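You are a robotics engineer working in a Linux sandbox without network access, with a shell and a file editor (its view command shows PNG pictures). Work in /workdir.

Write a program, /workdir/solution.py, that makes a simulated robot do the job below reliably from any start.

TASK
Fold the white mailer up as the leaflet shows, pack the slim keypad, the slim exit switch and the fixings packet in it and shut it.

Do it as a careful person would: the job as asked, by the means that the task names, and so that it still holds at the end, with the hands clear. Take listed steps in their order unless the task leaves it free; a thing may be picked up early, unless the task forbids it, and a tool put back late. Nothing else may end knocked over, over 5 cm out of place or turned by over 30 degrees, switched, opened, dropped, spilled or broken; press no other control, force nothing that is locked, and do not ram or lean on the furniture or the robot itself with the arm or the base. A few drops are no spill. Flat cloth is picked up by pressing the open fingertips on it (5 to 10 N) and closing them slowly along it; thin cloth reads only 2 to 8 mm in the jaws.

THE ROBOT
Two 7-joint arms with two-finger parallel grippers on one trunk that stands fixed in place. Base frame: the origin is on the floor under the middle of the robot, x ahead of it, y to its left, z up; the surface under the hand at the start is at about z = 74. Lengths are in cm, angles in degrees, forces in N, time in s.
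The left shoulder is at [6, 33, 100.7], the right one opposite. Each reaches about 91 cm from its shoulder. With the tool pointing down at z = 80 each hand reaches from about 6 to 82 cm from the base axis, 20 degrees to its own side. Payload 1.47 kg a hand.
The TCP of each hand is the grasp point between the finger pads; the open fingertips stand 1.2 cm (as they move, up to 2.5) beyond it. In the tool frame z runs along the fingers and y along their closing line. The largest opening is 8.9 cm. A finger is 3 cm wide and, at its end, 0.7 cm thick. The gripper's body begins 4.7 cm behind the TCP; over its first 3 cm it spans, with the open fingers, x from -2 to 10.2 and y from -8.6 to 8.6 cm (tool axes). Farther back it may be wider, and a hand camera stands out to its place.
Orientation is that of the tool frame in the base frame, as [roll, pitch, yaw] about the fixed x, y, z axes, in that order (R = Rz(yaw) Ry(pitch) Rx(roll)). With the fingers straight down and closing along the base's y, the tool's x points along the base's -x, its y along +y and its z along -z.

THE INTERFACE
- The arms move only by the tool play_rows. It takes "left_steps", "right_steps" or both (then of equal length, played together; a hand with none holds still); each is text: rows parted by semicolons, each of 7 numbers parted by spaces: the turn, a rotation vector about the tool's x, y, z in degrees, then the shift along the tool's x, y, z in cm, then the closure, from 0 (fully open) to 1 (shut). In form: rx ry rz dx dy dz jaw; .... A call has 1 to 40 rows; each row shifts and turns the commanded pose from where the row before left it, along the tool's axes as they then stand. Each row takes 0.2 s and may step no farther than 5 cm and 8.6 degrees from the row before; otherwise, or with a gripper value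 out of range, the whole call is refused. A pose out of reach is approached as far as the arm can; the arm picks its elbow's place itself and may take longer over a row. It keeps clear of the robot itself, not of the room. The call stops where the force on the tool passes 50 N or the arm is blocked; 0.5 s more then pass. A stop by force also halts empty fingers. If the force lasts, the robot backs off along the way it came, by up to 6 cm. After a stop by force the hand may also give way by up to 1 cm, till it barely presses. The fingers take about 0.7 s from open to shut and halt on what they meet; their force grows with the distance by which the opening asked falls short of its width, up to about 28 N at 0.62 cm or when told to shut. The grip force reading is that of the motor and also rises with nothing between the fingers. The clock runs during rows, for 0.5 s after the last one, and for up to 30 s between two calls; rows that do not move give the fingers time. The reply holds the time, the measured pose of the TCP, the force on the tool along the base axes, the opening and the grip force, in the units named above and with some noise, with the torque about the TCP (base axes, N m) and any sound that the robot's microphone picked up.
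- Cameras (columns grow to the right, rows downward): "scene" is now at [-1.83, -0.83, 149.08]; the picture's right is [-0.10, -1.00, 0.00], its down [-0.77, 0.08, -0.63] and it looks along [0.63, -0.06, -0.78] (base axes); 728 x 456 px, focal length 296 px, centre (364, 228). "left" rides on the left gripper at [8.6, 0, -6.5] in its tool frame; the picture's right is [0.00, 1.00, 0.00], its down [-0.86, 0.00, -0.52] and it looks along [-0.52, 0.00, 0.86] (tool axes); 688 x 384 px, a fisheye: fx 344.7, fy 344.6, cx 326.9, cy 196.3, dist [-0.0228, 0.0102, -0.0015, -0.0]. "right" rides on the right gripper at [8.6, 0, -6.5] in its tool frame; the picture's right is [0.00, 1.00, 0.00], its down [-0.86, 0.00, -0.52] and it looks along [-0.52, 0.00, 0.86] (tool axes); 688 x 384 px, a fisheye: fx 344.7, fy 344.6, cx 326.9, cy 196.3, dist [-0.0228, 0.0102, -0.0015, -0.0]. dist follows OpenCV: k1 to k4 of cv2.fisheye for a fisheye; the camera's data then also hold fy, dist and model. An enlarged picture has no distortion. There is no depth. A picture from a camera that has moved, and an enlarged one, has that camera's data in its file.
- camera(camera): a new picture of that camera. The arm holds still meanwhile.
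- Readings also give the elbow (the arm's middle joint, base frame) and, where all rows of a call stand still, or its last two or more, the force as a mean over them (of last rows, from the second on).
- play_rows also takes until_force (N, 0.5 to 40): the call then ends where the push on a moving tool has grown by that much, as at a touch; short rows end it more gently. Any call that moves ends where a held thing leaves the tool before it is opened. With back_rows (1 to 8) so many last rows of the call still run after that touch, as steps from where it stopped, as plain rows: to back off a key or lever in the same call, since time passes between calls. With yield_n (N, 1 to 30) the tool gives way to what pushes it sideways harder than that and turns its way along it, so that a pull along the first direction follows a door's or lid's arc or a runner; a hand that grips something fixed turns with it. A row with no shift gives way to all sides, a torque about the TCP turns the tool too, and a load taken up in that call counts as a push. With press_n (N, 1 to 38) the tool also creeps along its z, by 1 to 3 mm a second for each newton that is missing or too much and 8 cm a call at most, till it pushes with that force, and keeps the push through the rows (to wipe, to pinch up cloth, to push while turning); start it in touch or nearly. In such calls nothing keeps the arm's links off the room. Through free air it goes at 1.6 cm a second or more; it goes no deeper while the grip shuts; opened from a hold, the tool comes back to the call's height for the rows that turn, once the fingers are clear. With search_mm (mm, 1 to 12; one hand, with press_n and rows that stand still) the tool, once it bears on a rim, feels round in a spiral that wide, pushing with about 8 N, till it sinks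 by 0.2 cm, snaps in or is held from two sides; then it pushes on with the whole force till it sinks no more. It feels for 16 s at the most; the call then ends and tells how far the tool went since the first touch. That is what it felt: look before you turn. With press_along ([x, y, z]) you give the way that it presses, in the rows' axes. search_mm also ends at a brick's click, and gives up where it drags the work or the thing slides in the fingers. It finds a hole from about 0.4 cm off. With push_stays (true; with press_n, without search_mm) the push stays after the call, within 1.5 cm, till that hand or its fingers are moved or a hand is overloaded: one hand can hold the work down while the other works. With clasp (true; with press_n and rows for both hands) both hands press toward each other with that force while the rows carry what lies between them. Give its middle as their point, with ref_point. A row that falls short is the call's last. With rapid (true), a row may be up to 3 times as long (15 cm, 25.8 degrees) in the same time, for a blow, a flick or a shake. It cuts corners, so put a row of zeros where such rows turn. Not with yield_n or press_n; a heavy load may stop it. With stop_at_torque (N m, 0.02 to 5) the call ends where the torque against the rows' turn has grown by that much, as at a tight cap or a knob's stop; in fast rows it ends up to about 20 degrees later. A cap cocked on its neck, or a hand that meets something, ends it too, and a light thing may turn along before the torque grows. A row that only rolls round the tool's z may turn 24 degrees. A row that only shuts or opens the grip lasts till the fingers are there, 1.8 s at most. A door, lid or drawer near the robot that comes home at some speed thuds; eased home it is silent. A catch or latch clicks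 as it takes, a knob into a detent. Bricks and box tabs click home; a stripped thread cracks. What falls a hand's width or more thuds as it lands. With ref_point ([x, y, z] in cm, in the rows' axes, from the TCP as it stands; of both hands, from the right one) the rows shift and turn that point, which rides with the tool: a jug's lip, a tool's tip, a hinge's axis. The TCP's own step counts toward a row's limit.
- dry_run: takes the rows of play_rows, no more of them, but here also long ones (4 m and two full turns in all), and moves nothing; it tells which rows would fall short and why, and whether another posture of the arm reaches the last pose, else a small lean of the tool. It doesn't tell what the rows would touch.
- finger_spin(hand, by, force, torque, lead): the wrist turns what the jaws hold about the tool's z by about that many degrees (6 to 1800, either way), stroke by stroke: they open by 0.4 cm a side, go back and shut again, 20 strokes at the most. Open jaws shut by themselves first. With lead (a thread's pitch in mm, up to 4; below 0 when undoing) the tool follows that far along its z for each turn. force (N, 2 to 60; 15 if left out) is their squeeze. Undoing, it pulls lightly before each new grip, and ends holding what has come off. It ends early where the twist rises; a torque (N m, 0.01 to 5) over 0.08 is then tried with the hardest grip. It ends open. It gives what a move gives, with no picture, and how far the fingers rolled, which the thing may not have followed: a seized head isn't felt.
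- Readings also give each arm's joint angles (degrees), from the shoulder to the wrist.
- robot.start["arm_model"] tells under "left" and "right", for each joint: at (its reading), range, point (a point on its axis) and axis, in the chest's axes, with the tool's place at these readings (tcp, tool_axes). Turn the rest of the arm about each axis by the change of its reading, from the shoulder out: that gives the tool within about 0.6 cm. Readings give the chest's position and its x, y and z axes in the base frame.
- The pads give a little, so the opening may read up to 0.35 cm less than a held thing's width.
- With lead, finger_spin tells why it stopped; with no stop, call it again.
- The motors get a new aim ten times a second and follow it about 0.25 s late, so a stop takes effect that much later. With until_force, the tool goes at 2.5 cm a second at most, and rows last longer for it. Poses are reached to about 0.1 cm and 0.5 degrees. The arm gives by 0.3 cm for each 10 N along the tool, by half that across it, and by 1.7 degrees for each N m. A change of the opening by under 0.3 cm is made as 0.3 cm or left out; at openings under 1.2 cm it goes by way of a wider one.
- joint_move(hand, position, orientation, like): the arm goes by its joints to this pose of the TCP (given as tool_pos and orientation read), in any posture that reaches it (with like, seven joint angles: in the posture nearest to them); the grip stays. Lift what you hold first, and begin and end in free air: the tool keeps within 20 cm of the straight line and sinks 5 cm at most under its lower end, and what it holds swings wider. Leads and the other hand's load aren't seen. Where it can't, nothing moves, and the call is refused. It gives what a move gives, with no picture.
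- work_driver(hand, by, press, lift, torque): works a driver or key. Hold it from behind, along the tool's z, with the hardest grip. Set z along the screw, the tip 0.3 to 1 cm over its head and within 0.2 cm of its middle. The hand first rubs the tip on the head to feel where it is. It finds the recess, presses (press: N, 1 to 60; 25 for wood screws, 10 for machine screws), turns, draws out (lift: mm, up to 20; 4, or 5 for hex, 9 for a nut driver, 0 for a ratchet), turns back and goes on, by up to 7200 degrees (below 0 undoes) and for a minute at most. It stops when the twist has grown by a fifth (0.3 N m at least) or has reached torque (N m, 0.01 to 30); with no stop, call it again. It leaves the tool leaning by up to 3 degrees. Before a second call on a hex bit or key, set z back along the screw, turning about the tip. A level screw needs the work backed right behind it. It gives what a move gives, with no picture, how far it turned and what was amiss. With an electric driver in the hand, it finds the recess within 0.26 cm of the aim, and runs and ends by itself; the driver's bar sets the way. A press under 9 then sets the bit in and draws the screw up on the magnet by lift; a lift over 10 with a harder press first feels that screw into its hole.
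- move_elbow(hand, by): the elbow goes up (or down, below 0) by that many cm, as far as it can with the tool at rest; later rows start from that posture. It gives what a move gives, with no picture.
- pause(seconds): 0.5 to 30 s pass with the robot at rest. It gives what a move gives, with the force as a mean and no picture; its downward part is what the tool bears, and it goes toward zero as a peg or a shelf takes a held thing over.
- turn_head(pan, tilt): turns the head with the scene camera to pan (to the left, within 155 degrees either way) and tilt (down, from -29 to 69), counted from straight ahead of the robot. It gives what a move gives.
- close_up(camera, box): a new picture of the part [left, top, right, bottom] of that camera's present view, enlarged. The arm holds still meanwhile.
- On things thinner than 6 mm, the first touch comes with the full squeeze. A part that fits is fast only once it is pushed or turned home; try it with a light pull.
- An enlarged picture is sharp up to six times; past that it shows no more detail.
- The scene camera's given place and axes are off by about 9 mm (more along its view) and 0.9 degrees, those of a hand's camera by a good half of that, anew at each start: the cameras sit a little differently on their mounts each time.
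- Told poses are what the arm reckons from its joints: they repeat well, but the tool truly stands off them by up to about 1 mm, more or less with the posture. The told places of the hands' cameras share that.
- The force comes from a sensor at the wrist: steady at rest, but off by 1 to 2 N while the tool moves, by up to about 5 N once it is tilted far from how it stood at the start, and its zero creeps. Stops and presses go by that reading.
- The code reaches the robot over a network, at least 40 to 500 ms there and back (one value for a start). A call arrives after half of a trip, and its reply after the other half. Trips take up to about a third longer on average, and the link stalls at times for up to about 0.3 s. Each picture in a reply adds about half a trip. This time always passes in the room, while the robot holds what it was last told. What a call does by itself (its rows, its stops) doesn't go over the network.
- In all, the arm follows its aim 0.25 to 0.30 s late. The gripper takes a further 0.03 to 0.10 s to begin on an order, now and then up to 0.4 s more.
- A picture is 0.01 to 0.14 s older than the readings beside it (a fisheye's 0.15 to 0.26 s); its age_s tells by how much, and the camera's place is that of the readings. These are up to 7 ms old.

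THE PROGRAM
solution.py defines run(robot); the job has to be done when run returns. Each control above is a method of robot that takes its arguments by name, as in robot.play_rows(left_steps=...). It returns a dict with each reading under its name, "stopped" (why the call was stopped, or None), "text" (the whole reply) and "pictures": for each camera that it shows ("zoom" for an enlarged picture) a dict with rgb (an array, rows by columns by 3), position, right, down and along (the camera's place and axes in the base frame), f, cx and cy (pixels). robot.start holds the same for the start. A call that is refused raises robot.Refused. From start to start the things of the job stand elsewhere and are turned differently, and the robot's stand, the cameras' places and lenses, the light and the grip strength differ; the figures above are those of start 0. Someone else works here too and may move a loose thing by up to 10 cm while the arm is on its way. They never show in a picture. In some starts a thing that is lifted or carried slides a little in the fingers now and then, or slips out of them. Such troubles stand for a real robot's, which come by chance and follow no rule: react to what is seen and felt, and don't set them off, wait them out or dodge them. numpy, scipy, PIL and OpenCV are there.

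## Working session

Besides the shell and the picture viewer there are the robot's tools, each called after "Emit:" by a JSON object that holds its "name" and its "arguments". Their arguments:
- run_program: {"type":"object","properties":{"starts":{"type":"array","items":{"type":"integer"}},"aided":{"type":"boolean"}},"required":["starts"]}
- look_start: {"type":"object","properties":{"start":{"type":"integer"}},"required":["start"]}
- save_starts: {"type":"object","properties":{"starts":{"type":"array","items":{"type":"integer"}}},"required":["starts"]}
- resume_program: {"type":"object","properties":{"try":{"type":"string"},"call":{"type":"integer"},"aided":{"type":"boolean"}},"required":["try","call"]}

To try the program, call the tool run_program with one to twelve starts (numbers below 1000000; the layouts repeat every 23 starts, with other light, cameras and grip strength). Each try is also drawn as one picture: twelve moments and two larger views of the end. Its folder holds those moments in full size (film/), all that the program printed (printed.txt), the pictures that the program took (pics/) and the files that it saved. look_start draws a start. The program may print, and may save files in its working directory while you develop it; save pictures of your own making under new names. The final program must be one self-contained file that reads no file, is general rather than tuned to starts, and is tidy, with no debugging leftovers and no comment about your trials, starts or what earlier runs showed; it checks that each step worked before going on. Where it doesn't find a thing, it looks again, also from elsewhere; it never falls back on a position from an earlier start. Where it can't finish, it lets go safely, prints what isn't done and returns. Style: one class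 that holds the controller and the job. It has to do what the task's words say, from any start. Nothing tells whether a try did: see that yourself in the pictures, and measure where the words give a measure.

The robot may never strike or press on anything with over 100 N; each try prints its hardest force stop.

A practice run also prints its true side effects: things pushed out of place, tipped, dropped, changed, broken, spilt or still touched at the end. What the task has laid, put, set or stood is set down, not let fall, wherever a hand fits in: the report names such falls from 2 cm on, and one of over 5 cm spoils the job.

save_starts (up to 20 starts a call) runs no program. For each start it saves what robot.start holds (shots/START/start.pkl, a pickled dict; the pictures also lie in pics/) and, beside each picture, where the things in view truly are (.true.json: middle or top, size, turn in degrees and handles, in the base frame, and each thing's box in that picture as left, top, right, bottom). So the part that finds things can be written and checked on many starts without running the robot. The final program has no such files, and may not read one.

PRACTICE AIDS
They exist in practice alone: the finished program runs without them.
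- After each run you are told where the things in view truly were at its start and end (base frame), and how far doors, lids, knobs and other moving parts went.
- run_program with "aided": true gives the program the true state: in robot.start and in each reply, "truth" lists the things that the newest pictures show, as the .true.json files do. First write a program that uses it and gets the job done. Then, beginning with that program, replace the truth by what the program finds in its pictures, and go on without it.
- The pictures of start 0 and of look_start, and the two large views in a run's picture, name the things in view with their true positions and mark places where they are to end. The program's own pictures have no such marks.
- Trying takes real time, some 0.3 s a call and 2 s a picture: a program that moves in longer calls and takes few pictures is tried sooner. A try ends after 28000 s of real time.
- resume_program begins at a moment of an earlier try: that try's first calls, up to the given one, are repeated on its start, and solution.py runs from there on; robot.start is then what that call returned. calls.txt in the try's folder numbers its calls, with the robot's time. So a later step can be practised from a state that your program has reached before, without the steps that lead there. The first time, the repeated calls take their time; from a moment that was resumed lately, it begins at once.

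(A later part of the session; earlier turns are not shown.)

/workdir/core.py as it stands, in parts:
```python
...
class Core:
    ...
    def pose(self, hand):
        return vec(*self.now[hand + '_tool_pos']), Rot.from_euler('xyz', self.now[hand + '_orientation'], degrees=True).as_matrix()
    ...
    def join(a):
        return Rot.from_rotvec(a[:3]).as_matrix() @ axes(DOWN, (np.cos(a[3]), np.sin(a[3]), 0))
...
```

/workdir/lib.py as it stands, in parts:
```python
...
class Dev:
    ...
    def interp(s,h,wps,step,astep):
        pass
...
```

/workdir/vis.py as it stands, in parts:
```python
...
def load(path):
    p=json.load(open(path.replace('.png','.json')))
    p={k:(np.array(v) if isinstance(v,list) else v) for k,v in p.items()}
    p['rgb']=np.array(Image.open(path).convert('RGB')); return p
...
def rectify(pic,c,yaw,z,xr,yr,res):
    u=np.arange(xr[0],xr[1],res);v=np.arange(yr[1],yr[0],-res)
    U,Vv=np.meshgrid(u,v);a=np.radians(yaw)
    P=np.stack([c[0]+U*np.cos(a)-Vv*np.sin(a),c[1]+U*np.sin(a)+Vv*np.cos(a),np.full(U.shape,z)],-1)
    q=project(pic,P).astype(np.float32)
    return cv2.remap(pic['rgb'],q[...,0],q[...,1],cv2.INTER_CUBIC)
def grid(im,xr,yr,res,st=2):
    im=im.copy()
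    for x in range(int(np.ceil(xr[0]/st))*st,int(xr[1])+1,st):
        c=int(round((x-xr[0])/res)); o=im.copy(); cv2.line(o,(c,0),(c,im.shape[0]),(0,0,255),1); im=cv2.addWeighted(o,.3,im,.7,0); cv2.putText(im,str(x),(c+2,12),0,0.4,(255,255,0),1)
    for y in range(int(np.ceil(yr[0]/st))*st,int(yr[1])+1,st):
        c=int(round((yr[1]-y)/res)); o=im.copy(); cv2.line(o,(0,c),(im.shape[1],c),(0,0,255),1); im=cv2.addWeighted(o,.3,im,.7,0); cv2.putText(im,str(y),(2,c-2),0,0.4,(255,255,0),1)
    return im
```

```bash
cd /workdir; ls data; python3 - <<'E'
import pickle,glob,cv2,numpy as np
fs=sorted(glob.glob('data/g_*'))
D=pickle.load(open(fs[0],'rb')); print(fs[0],list(D.keys()), {k:v for k,v in D['table'].items() if k!='rgb'})
ims=[cv2.resize(D[k]['rgb'],(430,260),interpolation=cv2.INTER_AREA) for k in D if 'truth' not in k]
cv2.imwrite('pics/s.png',np.vstack([np.hstack(ims[i:i+3]) for i in range(0,12,3)])[...,::-1])
E
```

```text
g_50_2_-69_1118.pkl
g_56_1_40_1189.pkl
g_56_1_73_988.pkl
g_56_2_-88_1182.pkl
g_60_7_152_1062.pkl
g_62_8_36_1186.pkl
data/g_50_2_-69_1118.pkl ['scene', 'table', 'blank', 'truth', ('left', 180), ('left', -115), ('left', -50), 'slim keypad', ('right', 180), ('right', 115), ('right', 50), 'slim exit switch', 'fixings packet', 'truth2'] {'position': array([ -1.73,  -0.22, 149.16]), 'right': array([-0.0263, -0.9997,  0.    ]), 'down': array([-0.7714,  0.0203, -0.6361]), 'along': array([ 0.6358, -0.0167, -0.7716]), 'f': 474.1, 'cx': 375.3, 'cy': 214.2, 'age_s': 0.017}
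```

View /workdir/pics/s.png

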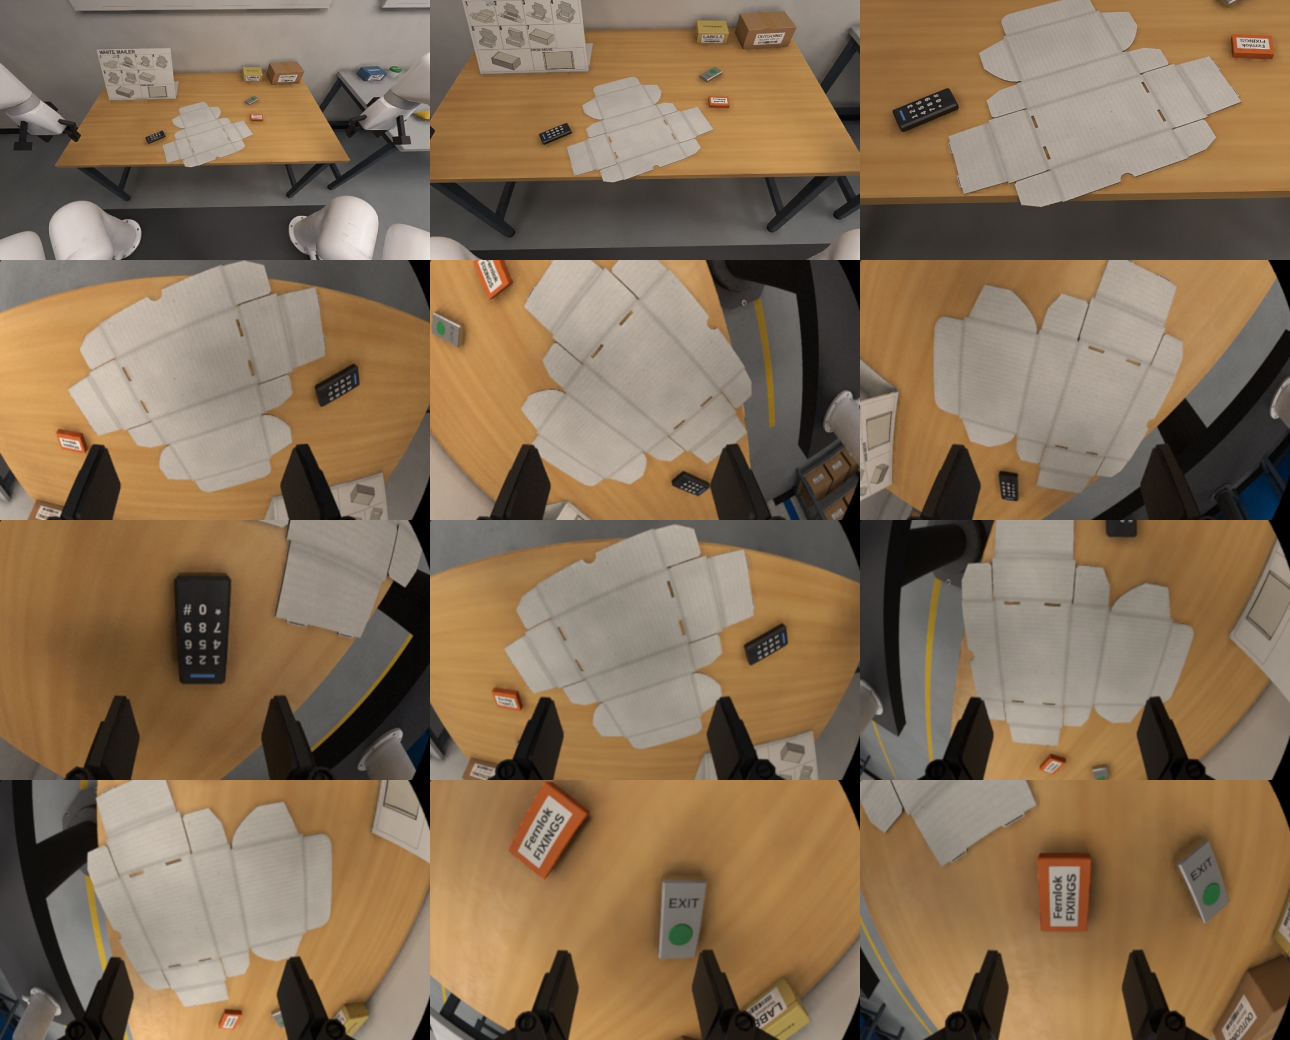

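```bash
cd /workdir; cat > stat.py <<'E'
import pickle,glob,cv2,numpy as np
from vis import *
np.set_printoptions(precision=2,suppress=True,linewidth=200)
fs=sorted(glob.glob('data/g_*'))
def f(px):
    c=np.log(px.reshape(-1,3).astype(float)+4); return np.c_[c[:,0]-c[:,1],c[:,1]-c[:,2],c[:,1]]
for fn in fs:
    D=pickle.load(open(fn,'rb')); T=D['truth']; m=T['white mailer']
    for key in ('table',('left',180),('right',180)):
        p=D[key]
        card=np.median(f(rectify(p,m['centre'],m['yaw'],74.2,(-7,7),(-3,20),.3)),0)
        w=f(rectify(p,(60,-5),0,74,(-18,22),(-42,42),.5)); w=w[w[:,1]>card[1]+.25]; wood=np.median(w,0)
        print(fn[7:-4].ljust(16),str(key)[:7].ljust(8),'card',card,'wood',wood,'d',wood-card,'spread',np.percentile(w-wood,[2,98],axis=0).T.ravel())
    for n in ('slim keypad','slim exit switch','fixings packet'):
        t=T[n]; p=D[n]
        a=f(rectify(p,t['centre'],t['yaw'],75.6,(-1.5,1.5),(-2.8,2.8),.1))
        w=f(rectify(p,t['centre'],t['yaw'],74,(-9,9),(-7,7),.3)); wood=np.median(w,0); a=a-wood
        o=a[np.argsort(a[:,0])]; k=len(o)//20
        print('     ',n[-6:],'wood',wood,'med',np.median(a,0),'lowRG',np.median(o[:k],0),'highRG',np.median(o[-k:],0))
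D=pickle.load(open(fs[3],'rb')); m=D['truth']['white mailer']
im=rectify(D['left',180],m['centre'],m['yaw'],74.2,(-25,25),(-14,32),.045)
cv2.imwrite('pics/s.png',grid(im,(-25,25),(-14,32),.045)[...,::-1])
E
mv stat.py stats0.py; python3 stats0.py
```

```text
50_2_-69_1118    table    card [0.06 0.06 5.16] wood [0.29 0.53 4.89] d [ 0.23  0.47 -0.27] spread [-0.03  0.09 -0.09  0.05 -0.38  0.12]
50_2_-69_1118    ('left'  card [0.07 0.08 5.08] wood [0.3  0.53 4.99] d [ 0.23  0.45 -0.08] spread [-0.03  0.17 -0.1   0.07 -0.83  0.16]
50_2_-69_1118    ('right  card [0.05 0.08 4.99] wood [0.29 0.53 4.88] d [ 0.23  0.45 -0.12] spread [-0.03  0.09 -0.09  0.06 -0.81  0.14]
      keypad wood [0.3  0.47 4.57] med [-0.23 -0.43 -1.11] lowRG [-0.27 -0.4  -1.05] highRG [-0.14 -0.43 -1.17]
      switch wood [0.3  0.51 4.73] med [-0.25 -0.45 -0.05] lowRG [-1.05  0.05 -0.18] highRG [-0.24 -0.45 -0.05]
      packet wood [0.29 0.48 4.69] med [-0.24 -0.41  0.22] lowRG [-0.25 -0.41  0.3 ] highRG [ 0.4   0.2  -0.35]
56_1_40_1189     table    card [0.07 0.23 5.19] wood [0.32 0.71 4.91] d [ 0.24  0.48 -0.29] spread [-0.03  0.04 -0.05  0.04 -0.2   0.14]
56_1_40_1189     ('left'  card [0.04 0.1  4.97] wood [0.27 0.56 4.94] d [ 0.23  0.46 -0.03] spread [-0.03  0.08 -0.1   0.06 -0.71  0.14]
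56_1_40_1189     ('right  card [0.06 0.14 5.04] wood [0.29 0.6  4.83] d [ 0.23  0.46 -0.21] spread [-0.04  0.08 -0.1   0.08 -0.86  0.16]
      keypad wood [0.29 0.55 4.66] med [-0.25 -0.48 -0.93] lowRG [-0.27 -0.48 -0.83] highRG [-0.21 -0.5  -1.  ]
      switch wood [0.26 0.49 4.89] med [-0.23 -0.39  0.13] lowRG [-1.04  0.16 -0.18] highRG [-0.21 -0.39 -0.14]
      packet wood [0.27 0.53 4.79] med [-0.21 -0.4   0.13] lowRG [-0.24 -0.4   0.23] highRG [ 0.43  0.25 -0.48]
56_1_73_988      table    card [-0.03  0.01  5.02] wood [0.22 0.47 4.72] d [ 0.25  0.46 -0.31] spread [-0.03  0.05 -0.08  0.04 -0.34  0.13]
56_1_73_988      ('left'  card [-0.01  0.03  5.14] wood [0.23 0.48 4.92] d [ 0.24  0.44 -0.22] spread [-0.04  0.09 -0.1   0.07 -0.74  0.15]
56_1_73_988      ('right  card [0.02 0.03 5.06] wood [0.26 0.48 4.89] d [ 0.24  0.45 -0.17] spread [-0.04  0.12 -0.1   0.07 -0.81  0.13]
      keypad wood [0.24 0.45 4.66] med [-0.25 -0.45 -0.97] lowRG [-0.33 -0.42 -1.03] highRG [-0.18 -0.49 -1.07]
      switch wood [0.26 0.45 4.83] med [-0.27 -0.45 -0.16] lowRG [-1.14  0.1  -0.18] highRG [-0.24 -0.47 -0.18]
      packet wood [0.26 0.41 4.81] med [-0.24 -0.38  0.28] lowRG [-0.25 -0.38  0.02] highRG [ 0.41  0.2  -0.42]
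56_2_-88_1182    table    card [-0.06  0.05  5.18] wood [0.18 0.51 4.91] d [ 0.23  0.46 -0.27] spread [-0.03  0.05 -0.1   0.05 -0.41  0.11]
56_2_-88_1182    ('left'  card [0.02 0.07 5.26] wood [0.24 0.51 5.09] d [ 0.23  0.44 -0.18] spread [-0.03  0.08 -0.11  0.08 -0.61  0.15]
56_2_-88_1182    ('right  card [0.02 0.09 5.24] wood [0.25 0.53 5.11] d [ 0.22  0.44 -0.14] spread [-0.03  0.06 -0.11  0.08 -0.55  0.13]
      keypad wood [0.25 0.52 4.76] med [-0.25 -0.48 -1.07] lowRG [-0.31 -0.46 -1.12] highRG [-0.17 -0.54 -1.18]
      switch wood [0.24 0.52 5.05] med [-0.24 -0.45 -0.17] lowRG [-1.14  0.1  -0.21] highRG [-0.22 -0.46 -0.3 ]
      packet wood [0.25 0.53 5.12] med [-0.23 -0.44  0.22] lowRG [-0.24 -0.45  0.33] highRG [ 0.4   0.21 -0.37]
60_7_152_1062    table    card [0.02 0.04 5.11] wood [0.26 0.51 4.8 ] d [ 0.24  0.46 -0.3 ] spread [-0.04  0.06 -0.11  0.06 -0.4   0.12]
60_7_152_1062    ('left'  card [0.01 0.05 5.03] wood [0.26 0.5  4.84] d [ 0.24  0.45 -0.19] spread [-0.04  0.08 -0.12  0.08 -0.62  0.16]
60_7_152_1062    ('right  card [0.02 0.07 4.88] wood [0.27 0.52 4.73] d [ 0.25  0.46 -0.16] spread [-0.04  0.11 -0.12  0.08 -1.06  0.15]
      keypad wood [0.26 0.47 4.69] med [-0.26 -0.47 -1.05] lowRG [-0.3  -0.45 -1.16] highRG [-0.21 -0.5  -1.11]
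      switch wood [0.27 0.5  4.58] med [-0.27 -0.45 -0.07] lowRG [-1.18  0.11 -0.15] highRG [-0.25 -0.47 -0.07]
      packet wood [0.27 0.48 4.66] med [-0.25 -0.42  0.17] lowRG [-0.27 -0.42  0.29] highRG [ 0.41  0.2  -0.41]
62_8_36_1186     table    card [0.05 0.08 5.23] wood [0.27 0.55 4.96] d [ 0.23  0.47 -0.27] spread [-0.02  0.05 -0.06  0.04 -0.29  0.11]
62_8_36_1186     ('left'  card [0.05 0.08 5.11] wood [0.27 0.53 4.96] d [ 0.22  0.45 -0.14] spread [-0.03  0.1  -0.1   0.07 -0.57  0.12]
62_8_36_1186     ('right  card [0.04 0.07 5.11] wood [0.26 0.52 5.03] d [ 0.22  0.45 -0.08] spread [-0.03  0.1  -0.1   0.07 -0.7   0.09]
      keypad wood [0.3  0.49 4.54] med [-0.24 -0.45 -1.11] lowRG [-0.3  -0.42 -1.11] highRG [-0.15 -0.49 -1.25]
      switch wood [0.25 0.47 4.88] med [-0.24 -0.43 -0.03] lowRG [-0.93  0.05 -0.19] highRG [-0.22 -0.44 -0.15]
      packet wood [0.28 0.51 4.74] med [-0.23 -0.44  0.2 ] lowRG [-0.26 -0.43  0.34] highRG [ 0.42  0.26 -0.33]
```

View /workdir/pics/s.png

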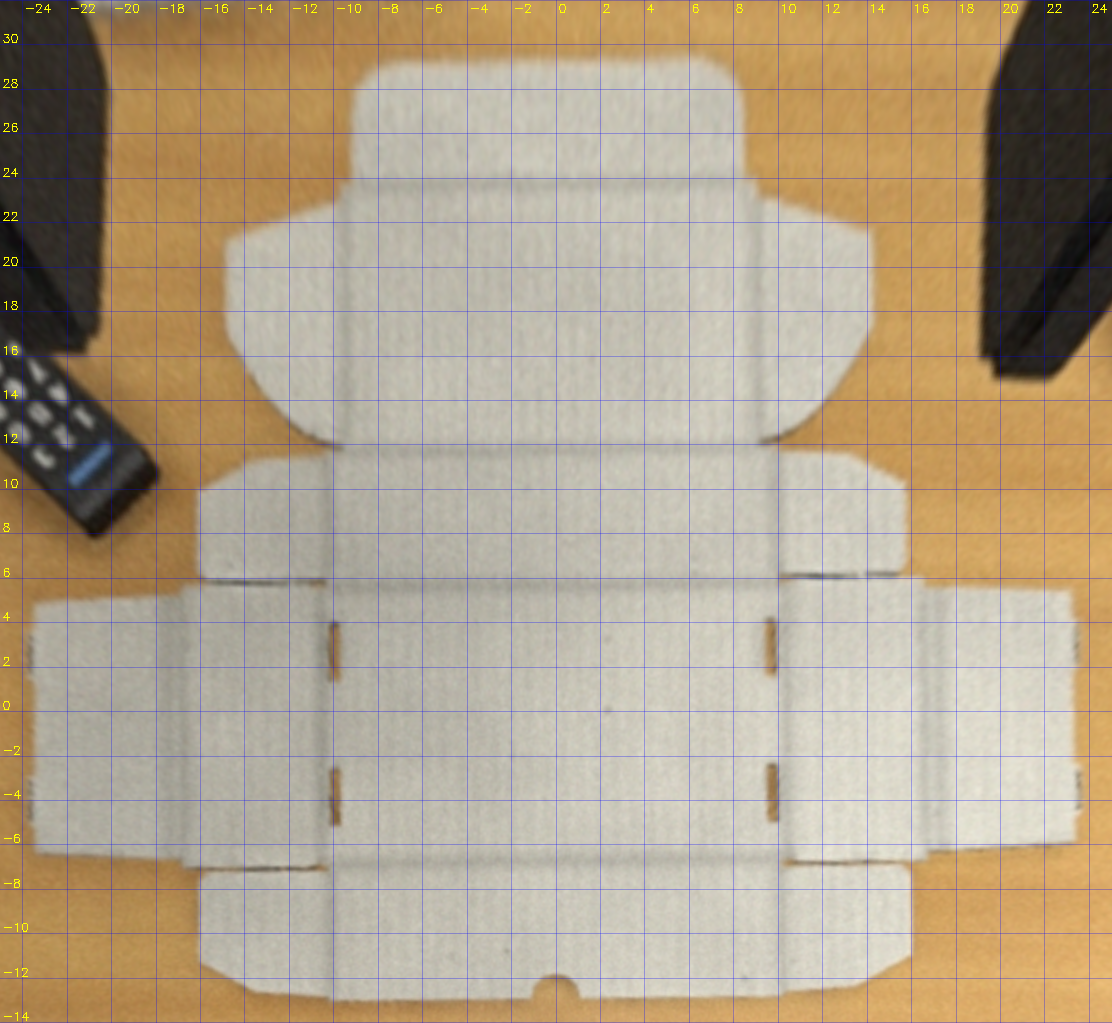

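```bash
cd /workdir; cat > sight.py <<'E'
import cv2
import numpy as np
from scipy.optimize import least_squares
from scipy.ndimage import gaussian_filter1d, map_coordinates
from scipy.spatial.transform import Rotation as Rot

def vec(*a): return np.array(a, float)
def unit(v): return np.asarray(v, float) / np.linalg.norm(v)
def turn_z(a): return Rot.from_euler('z', a, degrees=True).as_matrix()
TABLE = 74.0
HALF = [(0, -12.2), (10, -12.2), (13.6, -11.95), (15.75, -10.6), (15.75, -6.3), (16.4, -6.3), (16.6, -5.9), (23.05, -5.55), (23.05, 5.55), (16.6, 5.9),
        (16.4, 6.3), (15.75, 6.3), (15.75, 10.55), (13.6, 11.9), (9.3, 12.2), (11, 13.1), (14.35, 17.5), (14.35, 21.7), (9.2, 23.4), (8.7, 24.3), (8.7, 28), (7, 29.7)]
OUTLINE = np.array(HALF + [(-u, v) for u, v in HALF[:0:-1]])
ITEMS = {'slim keypad': (4.4, 9.6), 'slim exit switch': (4.2, 8.6), 'fixings packet': (4.6, 7.0)}

def edge_points(*edges):
    """Points along straight edges (start, end, outward direction) of the right half, and their mirror images."""
    rows = []
    for a, b, out in edges:
        rows += [(*p, *unit(out)) for p in np.linspace(a, b, 2 + int(np.linalg.norm(vec(*a) - b) / 0.4))]
    return np.r_[rows, np.array(rows) * (-1, 1, 1, -1, 1, 1)]
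def flat(a, b): return (*a, 0.2), (*b, 0.2), (b[1] - a[1], a[0] - b[0], 0)
SIDE_EDGES = edge_points(flat((17.2, -5.87), (22.5, -5.58)), flat((23.05, -1.6), (23.05, 1.6)), flat((22.5, 5.58), (17.2, 5.87)))
FRONT_EDGES = edge_points(flat((1.7, -12.2), (9.5, -12.2)), flat((15.75, -10.2), (15.75, -6.8)))
BACK_EDGES = edge_points(flat((15.75, 6.8), (15.75, 10.2)), flat((14.35, 18), (14.35, 21.3)), flat((13.9, 21.85), (10, 23.15)), flat((8.7, 24.8), (8.7, 27.6)), flat((6.2, 29.7), (0.3, 29.7)))
BLANK_EDGES = np.r_[SIDE_EDGES, FRONT_EDGES, BACK_EDGES]

def project(pic, points, fix=np.zeros(6)):
    """Pixels of points of the base frame; `fix` is the camera's mounting error (turn in degrees, shift)."""
    d = (np.asarray(points, float) - pic['position']) @ np.c_[pic['right'], pic['down'], pic['along']]
    x, y, z = np.moveaxis((d - fix[3:]) @ Rot.from_rotvec(fix[:3], degrees=True).as_matrix(), -1, 0)
    if pic.get('model') == 'fisheye':
        r = np.hypot(x, y) + 1e-9
        t = np.arctan2(r, z)
        scale = t * np.polyval([*pic['dist'][::-1], 1], t * t) / r
    else:
        scale = 1 / np.maximum(z, 1e-3)
    return np.stack([pic['cx'] + pic['f'] * scale * x, pic['cy'] + pic.get('fy', pic['f']) * scale * y], -1)

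def tones(rgb):
    r, g, b = np.moveaxis(np.log(rgb.astype(np.float32) + 4), -1, 0)
    return np.stack([r - g, g - b, g], -1)

def plan_view(pic, fix, low, high, z, cell):
    """Colour classes on a level grid; rows run along x and columns along y."""
    grid = np.stack([*np.meshgrid(np.arange(low[0], high[0], cell), np.arange(low[1], high[1], cell), indexing='ij')], -1)
    q = project(pic, np.dstack([grid, np.full(grid.shape[:2], z)]), fix).astype(np.float32)
    rgb = cv2.GaussianBlur(pic['rgb'], (0, 0), 0.7)
    seen = (q >= 0).all(-1) & (q < rgb.shape[1::-1]).all(-1)
    t = tones(cv2.remap(rgb, q, None, cv2.INTER_LINEAR))
    whole = tones(rgb[::4, ::4])
    warm = whole[(whole[..., 0] + whole[..., 1] > 0.48) & (whole[..., 2] > 3.8)]
    red, yellow, bright = np.moveaxis(t - np.median(warm, 0), -1, 0)
    green, plain = red < -0.6, red + yellow < -0.35
    classes = dict(wood=(abs(red) < 0.16) & ~plain, green=green, orange=red > 0.22, dark=plain & (bright < -0.6), light=plain & (bright >= -0.6))
    view = {k: (m & seen).astype(np.float32) for k, m in classes.items()}
    return dict(view, grid=grid, cell=cell, bright=bright)

def match(view, inside, around, polygon, angles):
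    """Best (score, place, angle) of a polygon filled with the map `inside` and ringed by the map `around`."""
    cell, best = view['cell'], (-np.inf, None, None)
    half = int((np.linalg.norm(polygon, axis=1).max() + 1.5) / cell)
    ring = cv2.getStructuringElement(cv2.MORPH_ELLIPSE, (2 * int(1.2 / cell) + 1,) * 2)
    for angle in angles:
        body = np.zeros((2 * half + 1,) * 2, np.uint8)
        corners = polygon @ turn_z(angle)[:2, :2].T / cell + half
        cv2.fillPoly(body, [np.round(corners[:, ::-1] * 16).astype(np.int32)], 1, shift=4)
        rim = cv2.dilate(body, ring) - body
        score = sum(cv2.filter2D(m, -1, k / np.float32(k.sum()), borderType=cv2.BORDER_CONSTANT) for m, k in ((inside, body), (around, rim)))
        at = np.unravel_index(score.argmax(), score.shape)
        if score[at] > best[0]: best = score[at], view['grid'][at], angle
    return best

def rectangle(name): return vec(*ITEMS[name]) / 2 * [(1, 1), (-1, 1), (-1, -1), (1, -1)]
def match_item(view, name, step):
    inside, around = {'slim keypad': (view['dark'] * 1.2, -view['dark'] * 1.5),
                      'slim exit switch': (view['light'] + 3 * view['green'], -view['light']),
                      'fixings packet': (1.6 * view['orange'] + 0.6 * view['light'], -1.6 * view['orange'])}[name]
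    return match(view, inside, around, rectangle(name), range(0, 180, step))
def match_blank(view):
    score, place, yaw = match(view, view['light'] - view['wood'], view['wood'] - 0.5 * view['light'], OUTLINE - (0, 6), range(-180, 180, 3))
    return score, vec(*place - 6 * turn_z(yaw)[:2, 1], yaw)

def placed(points, pose): return np.asarray(points, float) @ turn_z(pose[2]).T + (pose[0], pose[1], TABLE)
def find_edges(pic, fix, edges, pose, reach):
    """Where the white card really ends near the expected edges: edge points, their pixels and the pixels' weights."""
    steps = np.linspace(-reach - 0.4, reach + 0.4, 61)
    q = project(pic, placed(edges[:, None, :3] + steps[:, None] * edges[:, None, 3:], pose), fix)
    blue = map_coordinates(pic['rgb'][..., 2].astype(float), [q[..., 1], q[..., 0]], order=1, cval=np.nan)
    pitch = np.linalg.norm(q[:, 31] - q[:, 30], axis=1)
    fall = -gaussian_filter1d(blue, max(1.0, 1.0 / np.median(pitch)), order=1)
    span = int(np.ceil(0.35 / (steps[1] - steps[0])))
    rows = np.flatnonzero(np.isfinite(blue).all(1))
    k = fall[rows, span:-span].argmax(1) + span
    before, peak, after = (fall[rows, k + i] for i in (-1, 0, 1))
    t = np.interp(k + 0.5 * (before - after) / np.minimum(before + after - 2 * peak, -1e-9), np.arange(61), steps)
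    good = (blue[rows, k - span] > 1.45 * blue[rows, k + span] + 5) & (peak >= np.maximum(before, after))
    edges = edges[rows[good]]
    spot = edges[:, :3] + t[good, None] * edges[:, 3:]
    pixel, outer = (project(pic, placed(spot + d * edges[:, 3:], pose), fix) for d in (0, 0.1))
    return edges, pixel, outer

E
cat > t_vis.py <<'E'
import pickle,glob,time
from sight import *
import lay, vis
np.set_printoptions(precision=2,suppress=True,linewidth=200)
w=lambda a,p=360:(a+p/2)%p-p/2
for fn in sorted(glob.glob('data/g_*')):
    D=pickle.load(open(fn,'rb')); T=D['truth']; m=T['white mailer']; t0=time.time()
    v=plan_view(D['table'],np.zeros(6),(20,-70),(105,75),74.2,0.5)
    s,p=match_blank(v); line='%s %.1fs blank %.2f %s'%(fn[7:-4],time.time()-t0,s,np.r_[p[:2]-m['centre'][:2],w(p[2]-m['yaw'])])
    v=plan_view(D['table'],np.zeros(6),(32,-70),(100,75),74.8,0.35)
    for n in ITEMS:
        s,c,a=match_item(v,n,6); line+=' | %.2f %s'%(s,np.r_[c-T[n]['centre'][:2],w(a-T[n]['yaw'],180)])
    print(line,time.time()-t0); line='       hand'
    for n in ITEMS:
        c0=vec(*T[n]['centre'][:2]); v=plan_view(D[n],np.zeros(6),c0-9,c0+9,74.8,0.12)
        s,c,a=match_item(v,n,2); line+=' | %.2f %s'%(s,np.r_[c-c0,w(a-T[n]['yaw'],180)])
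    print(line)
E
python3 t_vis.py
```

```text
50_2_-69_1118 0.6s blank 1.29 [ 2.7  -1.15  0.  ] | 0.76 [3.25 0.15 0.  ] | 1.23 [ 4.95 -2.4  -1.  ] | 0.84 [ 2.3  -1.45 -8.  ] 1.2083251476287842
       hand | 0.91 [0.36 0.48 0.  ] | 1.34 [ 0.12 -0.36 -1.  ] | 0.99 [-0.   -0.24  0.  ]
56_1_40_1189 0.6s blank 1.62 [ 0.78  0.04 -1.  ] | 0.77 [ 0.2  0.2 -2. ] | 1.27 [ 0.75 -0.    1.  ] | 0.84 [-0.25 -0.1  -1.  ] 1.2027778625488281
       hand | 0.92 [-0.24  0.12  0.  ] | 1.38 [-0.    0.48 -1.  ] | 0.82 [0.12 0.84 3.  ]
56_1_73_988 0.7s blank 1.62 [-0.49  1.25 -1.  ] | 0.77 [ 0.05  1.55 -2.  ] | 1.25 [-0.85  1.25  0.  ] | 0.85 [-1.75  1.55  2.  ] 1.2801454067230225
       hand | 0.87 [-0.12  0.    0.  ] | 1.34 [-0.   -0.36  0.  ] | 0.97 [-0.12 -0.    0.  ]
56_2_-88_1182 0.6s blank 1.78 [ 1.01 -0.81  1.  ] | 0.73 [-35.15 -80.4   43.  ] | 1.25 [ 0.85 -0.9  -2.  ] | 0.90 [ 0.35 -0.8   2.  ] 1.2180688381195068
       hand | 0.91 [-0.24  0.   -1.  ] | 1.31 [ 0.48  0.12 -2.  ] | 1.00 [ 0.24 -0.24  0.  ]
60_7_152_1062 0.6s blank 1.68 [2.12 0.65 1.  ] | 0.94 [-19.6  -41.95 -67.  ] | 1.30 [ 2.7 -0.2 -2. ] | 0.72 [2.  0.4 7. ] 1.1959877014160156
       hand | 0.85 [-0.36  0.   -1.  ] | 1.36 [-0.24 -0.    0.  ] | 0.99 [-0.    0.36  1.  ]
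62_8_36_1186 0.6s blank 1.81 [0.43 0.65 0.  ] | 0.85 [ 1.05  1.65 -3.  ] | 1.28 [0.  0.2 2. ] | 0.85 [-0.6   0.25 -8.  ] 1.2165138721466064
       hand | 0.94 [-0.48 -0.24  1.  ] | 1.33 [-0.48 -0.6   0.  ] | 0.87 [ 0.12 -0.36  0.  ]
```

```bash
cd /workdir; python3 - <<'E'
s=open('sight.py').read()
s=s.replace('''        rows += [(*p, *unit(out)) for p in np.linspace(a, b, 2 + int(np.linalg.norm(vec(*a) - b) / 0.4))]
    return np.r_[rows, np.array(rows) * (-1, 1, 1, -1, 1, 1)]''','''        run = vec(*b) - a
        rows += [(p, unit(out), unit(run)) for p in np.linspace(a, b, 2 + int(np.linalg.norm(run) / 0.4))]
    return np.r_[rows, np.array(rows) * (-1, 1, 1)]''')
s=s.replace("edges[:, None, :3] + steps[:, None] * edges[:, None, 3:]","edges[:, None, 0] + steps[:, None] * edges[:, None, 1]")
i=s.index("    spot = edges[:, :3]")
s=s[:i]+'''    spot = edges[:, 0] + t[good, None] * edges[:, 1]
    pixel, out, run = (project(pic, placed(spot + d, pose), fix) for d in (0, 0.1 * edges[:, 1], 0.1 * edges[:, 2]))
    across = (run - pixel)[:, ::-1] * (1, -1)
    return edges, pixel, across * 0.1 / np.sum(across * (out - pixel), 1, keepdims=True)

def misses(pic, fix, found, pose):
    edges, pixel, weight = found
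    return np.sum((project(pic, placed(edges[:, 0], pose), fix) - pixel) * weight, 1)

def adjust(views, pose, fixes, free=(), scatter=0.06):
    """The pose of the mailer, and the errors of the cameras named in `free`, that suit the (camera, picture, edges) best."""
    def unpack(x): return x[:3], {**fixes, **dict(zip(free, x[3:].reshape(-1, 6)))}
    def residuals(x):
        trial, fix = unpack(x)
        return np.concatenate([misses(pic, fix[camera], found, trial) for camera, pic, found in views] + [0.04 * x[3:], 0.01 * (x[:3] - pose)])
    return unpack(least_squares(residuals, np.concatenate([pose, *[fixes[c] for c in free]]), loss='cauchy', f_scale=scatter).x)

def align(camera, pic, edges, pose, fixes, free=(), reaches=(1.6, 0.7, 0.35)):
    for reach in reaches:
        found = find_edges(pic, fixes[camera], edges, pose, reach)
        pose, fixes = adjust([(camera, pic, found)], pose, fixes, free, reach / 5)
    good = abs(misses(pic, fixes[camera], found, pose)) < 0.15
    return pose, fixes, [part[good] for part in found]
'''
open('sight.py','w').write(s)
E
cat > t_vis.py <<'E'
import pickle,glob,time
from sight import *
np.set_printoptions(precision=2,suppress=True,linewidth=200)
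w=lambda a,p=360:(a+p/2)%p-p/2
LOC={'':(0,0),' left inner wall':(-20.08,0),' right inner wall':(20.08,0),' left outer wall':(-13.37,0),' right outer wall':(13.37,0),' left wall top':(-16.77,0),' right wall top':(16.77,0),' lid':(0,18.25),' tuck flap':(0,26.97),' back wall':(0,9.2)}
def true_pose(T):
    k=[n for n in LOC if 'white mailer'+n in T]; A=np.array([LOC[n] for n in k]); B=np.array([T['white mailer'+n]['centre'][:2] for n in k])
    a=(A-A.mean(0))@(1,1j); b=(B-B.mean(0))@(1,1j); y=np.degrees(np.angle((b*a.conj()).sum()))
    return np.r_[B.mean(0)-turn_z(y)[:2,:2]@A.mean(0),y]
if __name__=='__main__':
  R={}
  for fn in sorted(glob.glob('data/g_*')):
    D=pickle.load(open(fn,'rb')); T=D['truth']; tp=true_pose(T); t0=time.time()
    err=lambda p:np.r_[p[:2]-tp[:2],w(p[2]-tp[2])]
    F={c:np.zeros(6) for c in ('scene','left','right')}; views=[]
    for k in D:
        if k!='table' and not isinstance(k,tuple): continue
        cam='scene' if k=='table' else k[0]
        s,p=match_blank(plan_view(D[k],F[cam],tp[:2]-32,tp[:2]+32,74.2,0.5))
        p,f,found=align(cam,D[k],BLANK_EDGES,p,F,[cam]); views.append((cam,D[k],found))
        if cam=='scene': print(fn[7:-4],'scene only',err(p),f[cam],len(found[0]),len(BLANK_EDGES))
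    p,F=adjust(views,p,F,list(F))
    print('   all',err(p),'n',[len(v[2][0]) for v in views],'rms',np.array([misses(v[1],F[v[0]],v[2],p).std() for v in views]),'%.1fs'%(time.time()-t0),F['left'],F['right'])
    for n in ITEMS:
        c0=vec(*T[n]['centre'][:2]); v=plan_view(D[n],F['left' if c0[1]>0 else 'right'],c0-9,c0+9,74.8,0.12)
        s,c,a=match_item(v,n,2); print('   ',n,c-c0,end='')
    print()
    for cam,pic,found in views:
        for e,m in zip(found[0],misses(pic,F[cam],found,p)): R.setdefault((tuple(np.round(np.r_[abs(e[1,0]),e[1,1]],2)),round(abs(e[0,0])/4)*4,round(e[0,1]/6)*6),[]).append(m)
  print(' '.join('%s@%d,%d:%.2f'%(np.array(k[0]),k[1],k[2],-np.mean(v)) for k,v in sorted(R.items()) if len(v)>40))
E
python3 t_vis.py
```

```text
50_2_-69_1118 scene only [  0.08  -0.63 -69.44] [-1.01 -0.13  0.11  0.    0.81  1.15] 256 256
   all [  0.07   0.37 -71.44] n [256, 254, 216, 230, 248, 210, 213] rms [0.05 0.06 0.06 0.06 0.1  0.17 0.18] 3.9s [ 0.09 -0.61  2.21  1.01  0.07  0.91] [ 0.19 -1.37  2.21  1.17  0.33 -0.44]
    slim keypad [-0.48  0.12]    slim exit switch [ 0.96 -0.36]    fixings packet [ 0.72 -0.6 ]
56_1_40_1189 scene only [ 0.1   0.55 39.69] [ 0.   -0.3   0.22  0.    0.39  0.53] 250 256
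   all [-0.08 -0.07 37.88] n [250, 249, 197, 197, 244, 192, 193] rms [0.06 0.08 0.06 0.07 0.07 0.09 0.09] 5.3s [-0.32 -1.45  1.21  0.88  0.25  0.86] [-0.49 -0.87  1.38  0.79  0.45  1.03]
    slim keypad [0.24 0.48]    slim exit switch [ 0.24 -0.48]    fixings packet [ 0.36 -0.36]
56_1_73_988 scene only [-0.71  0.5  73.19] [ 0.07  0.48 -0.37  0.    0.38  0.51] 252 256
   all [-0.09 -0.03 73.49] n [252, 206, 225, 191, 205, 224, 159] rms [0.05 0.08 0.05 0.07 0.06 0.05 0.07] 3.8s [ 0.28 -0.07 -0.12 -0.22  0.04 -0.92] [ 0.   -0.04 -0.35  0.08 -0.03 -0.2 ]
    slim keypad [-0.12 -0.24]    slim exit switch [-0.   -0.24]    fixings packet [-0.12 -0.12]
56_2_-88_1182 scene only [  0.31  -0.5  -87.93] [-0.06 -0.    0.   -0.    0.39  0.51] 254 256
   all [ -0.    -0.3  -84.09] n [254, 254, 206, 221, 253, 194, 193] rms [0.05 0.08 0.05 0.05 0.05 0.05 0.05] 3.4s [-0.59  2.04 -2.77 -1.53  0.02  0.91] [ 0.32  1.79 -3.19 -0.99 -0.03 -0.63]
    slim keypad [ 0.72 -0.36]    slim exit switch [ 0.6  -0.36]    fixings packet [-0.12 -0.6 ]
60_7_152_1062 scene only [  0.49   0.07 152.75] [-0.55  0.21 -0.16 -0.    0.34  0.45] 255 256
   all [  0.17   0.05 152.74] n [255, 249, 192, 224, 248, 177, 220] rms [0.04 0.06 0.05 0.07 0.06 0.05 0.07] 3.2s [-0.56  0.3  -0.35  0.08  0.14 -0.98] [ 0.24  0.47 -0.23 -0.02  0.5  -0.16]
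    slim keypad [0.24 0.24]    slim exit switch [ 0.24 -0.24]    fixings packet [ 0.36 -0.24]
62_8_36_1186 scene only [ 0.65 -0.3  36.  ] [ 0.59  0.67 -0.53 -0.    0.85  1.25] 253 256
   all [-0.08 -0.18 35.23] n [253, 252, 201, 249, 254, 205, 205] rms [0.05 0.06 0.05 0.05 0.08 0.06 0.05] 3.2s [ 0.23 -0.48  0.68 -0.07  0.22  0.56] [ 0.08 -0.16  0.95  0.42 -0.12  0.35]
    slim keypad [-0.24 -0.  ]    slim exit switch [-0.12 -0.48]    fixings packet [0.48 0.12]
[ 0. -1.]@0,-12:0.01 [ 0. -1.]@4,-12:0.02 [ 0. -1.]@8,-12:0.01 [0. 1.]@0,30:-0.03 [0. 1.]@4,30:-0.03 [0. 1.]@8,30:-0.03 [ 0.05 -1.  ]@16,-6:-0.03 [ 0.05 -1.  ]@20,-6:-0.01 [ 0.05 -1.  ]@24,-6:0.00 [0.05 1.  ]@16,6:-0.00 [0.05 1.  ]@20,6:0.01 [0.05 1.  ]@24,6:0.02 [0.32 0.95]@8,24:0.11 [0.32 0.95]@12,24:0.07 [1. 0.]@8,24:0.04 [1. 0.]@8,30:0.03 [1. 0.]@16,-12:-0.03 [1. 0.]@16,-6:-0.04 [1. 0.]@16,6:-0.05 [1. 0.]@16,12:-0.03 [1. 0.]@16,18:0.04 [1. 0.]@16,24:0.05 [1. 0.]@24,0:-0.07
```

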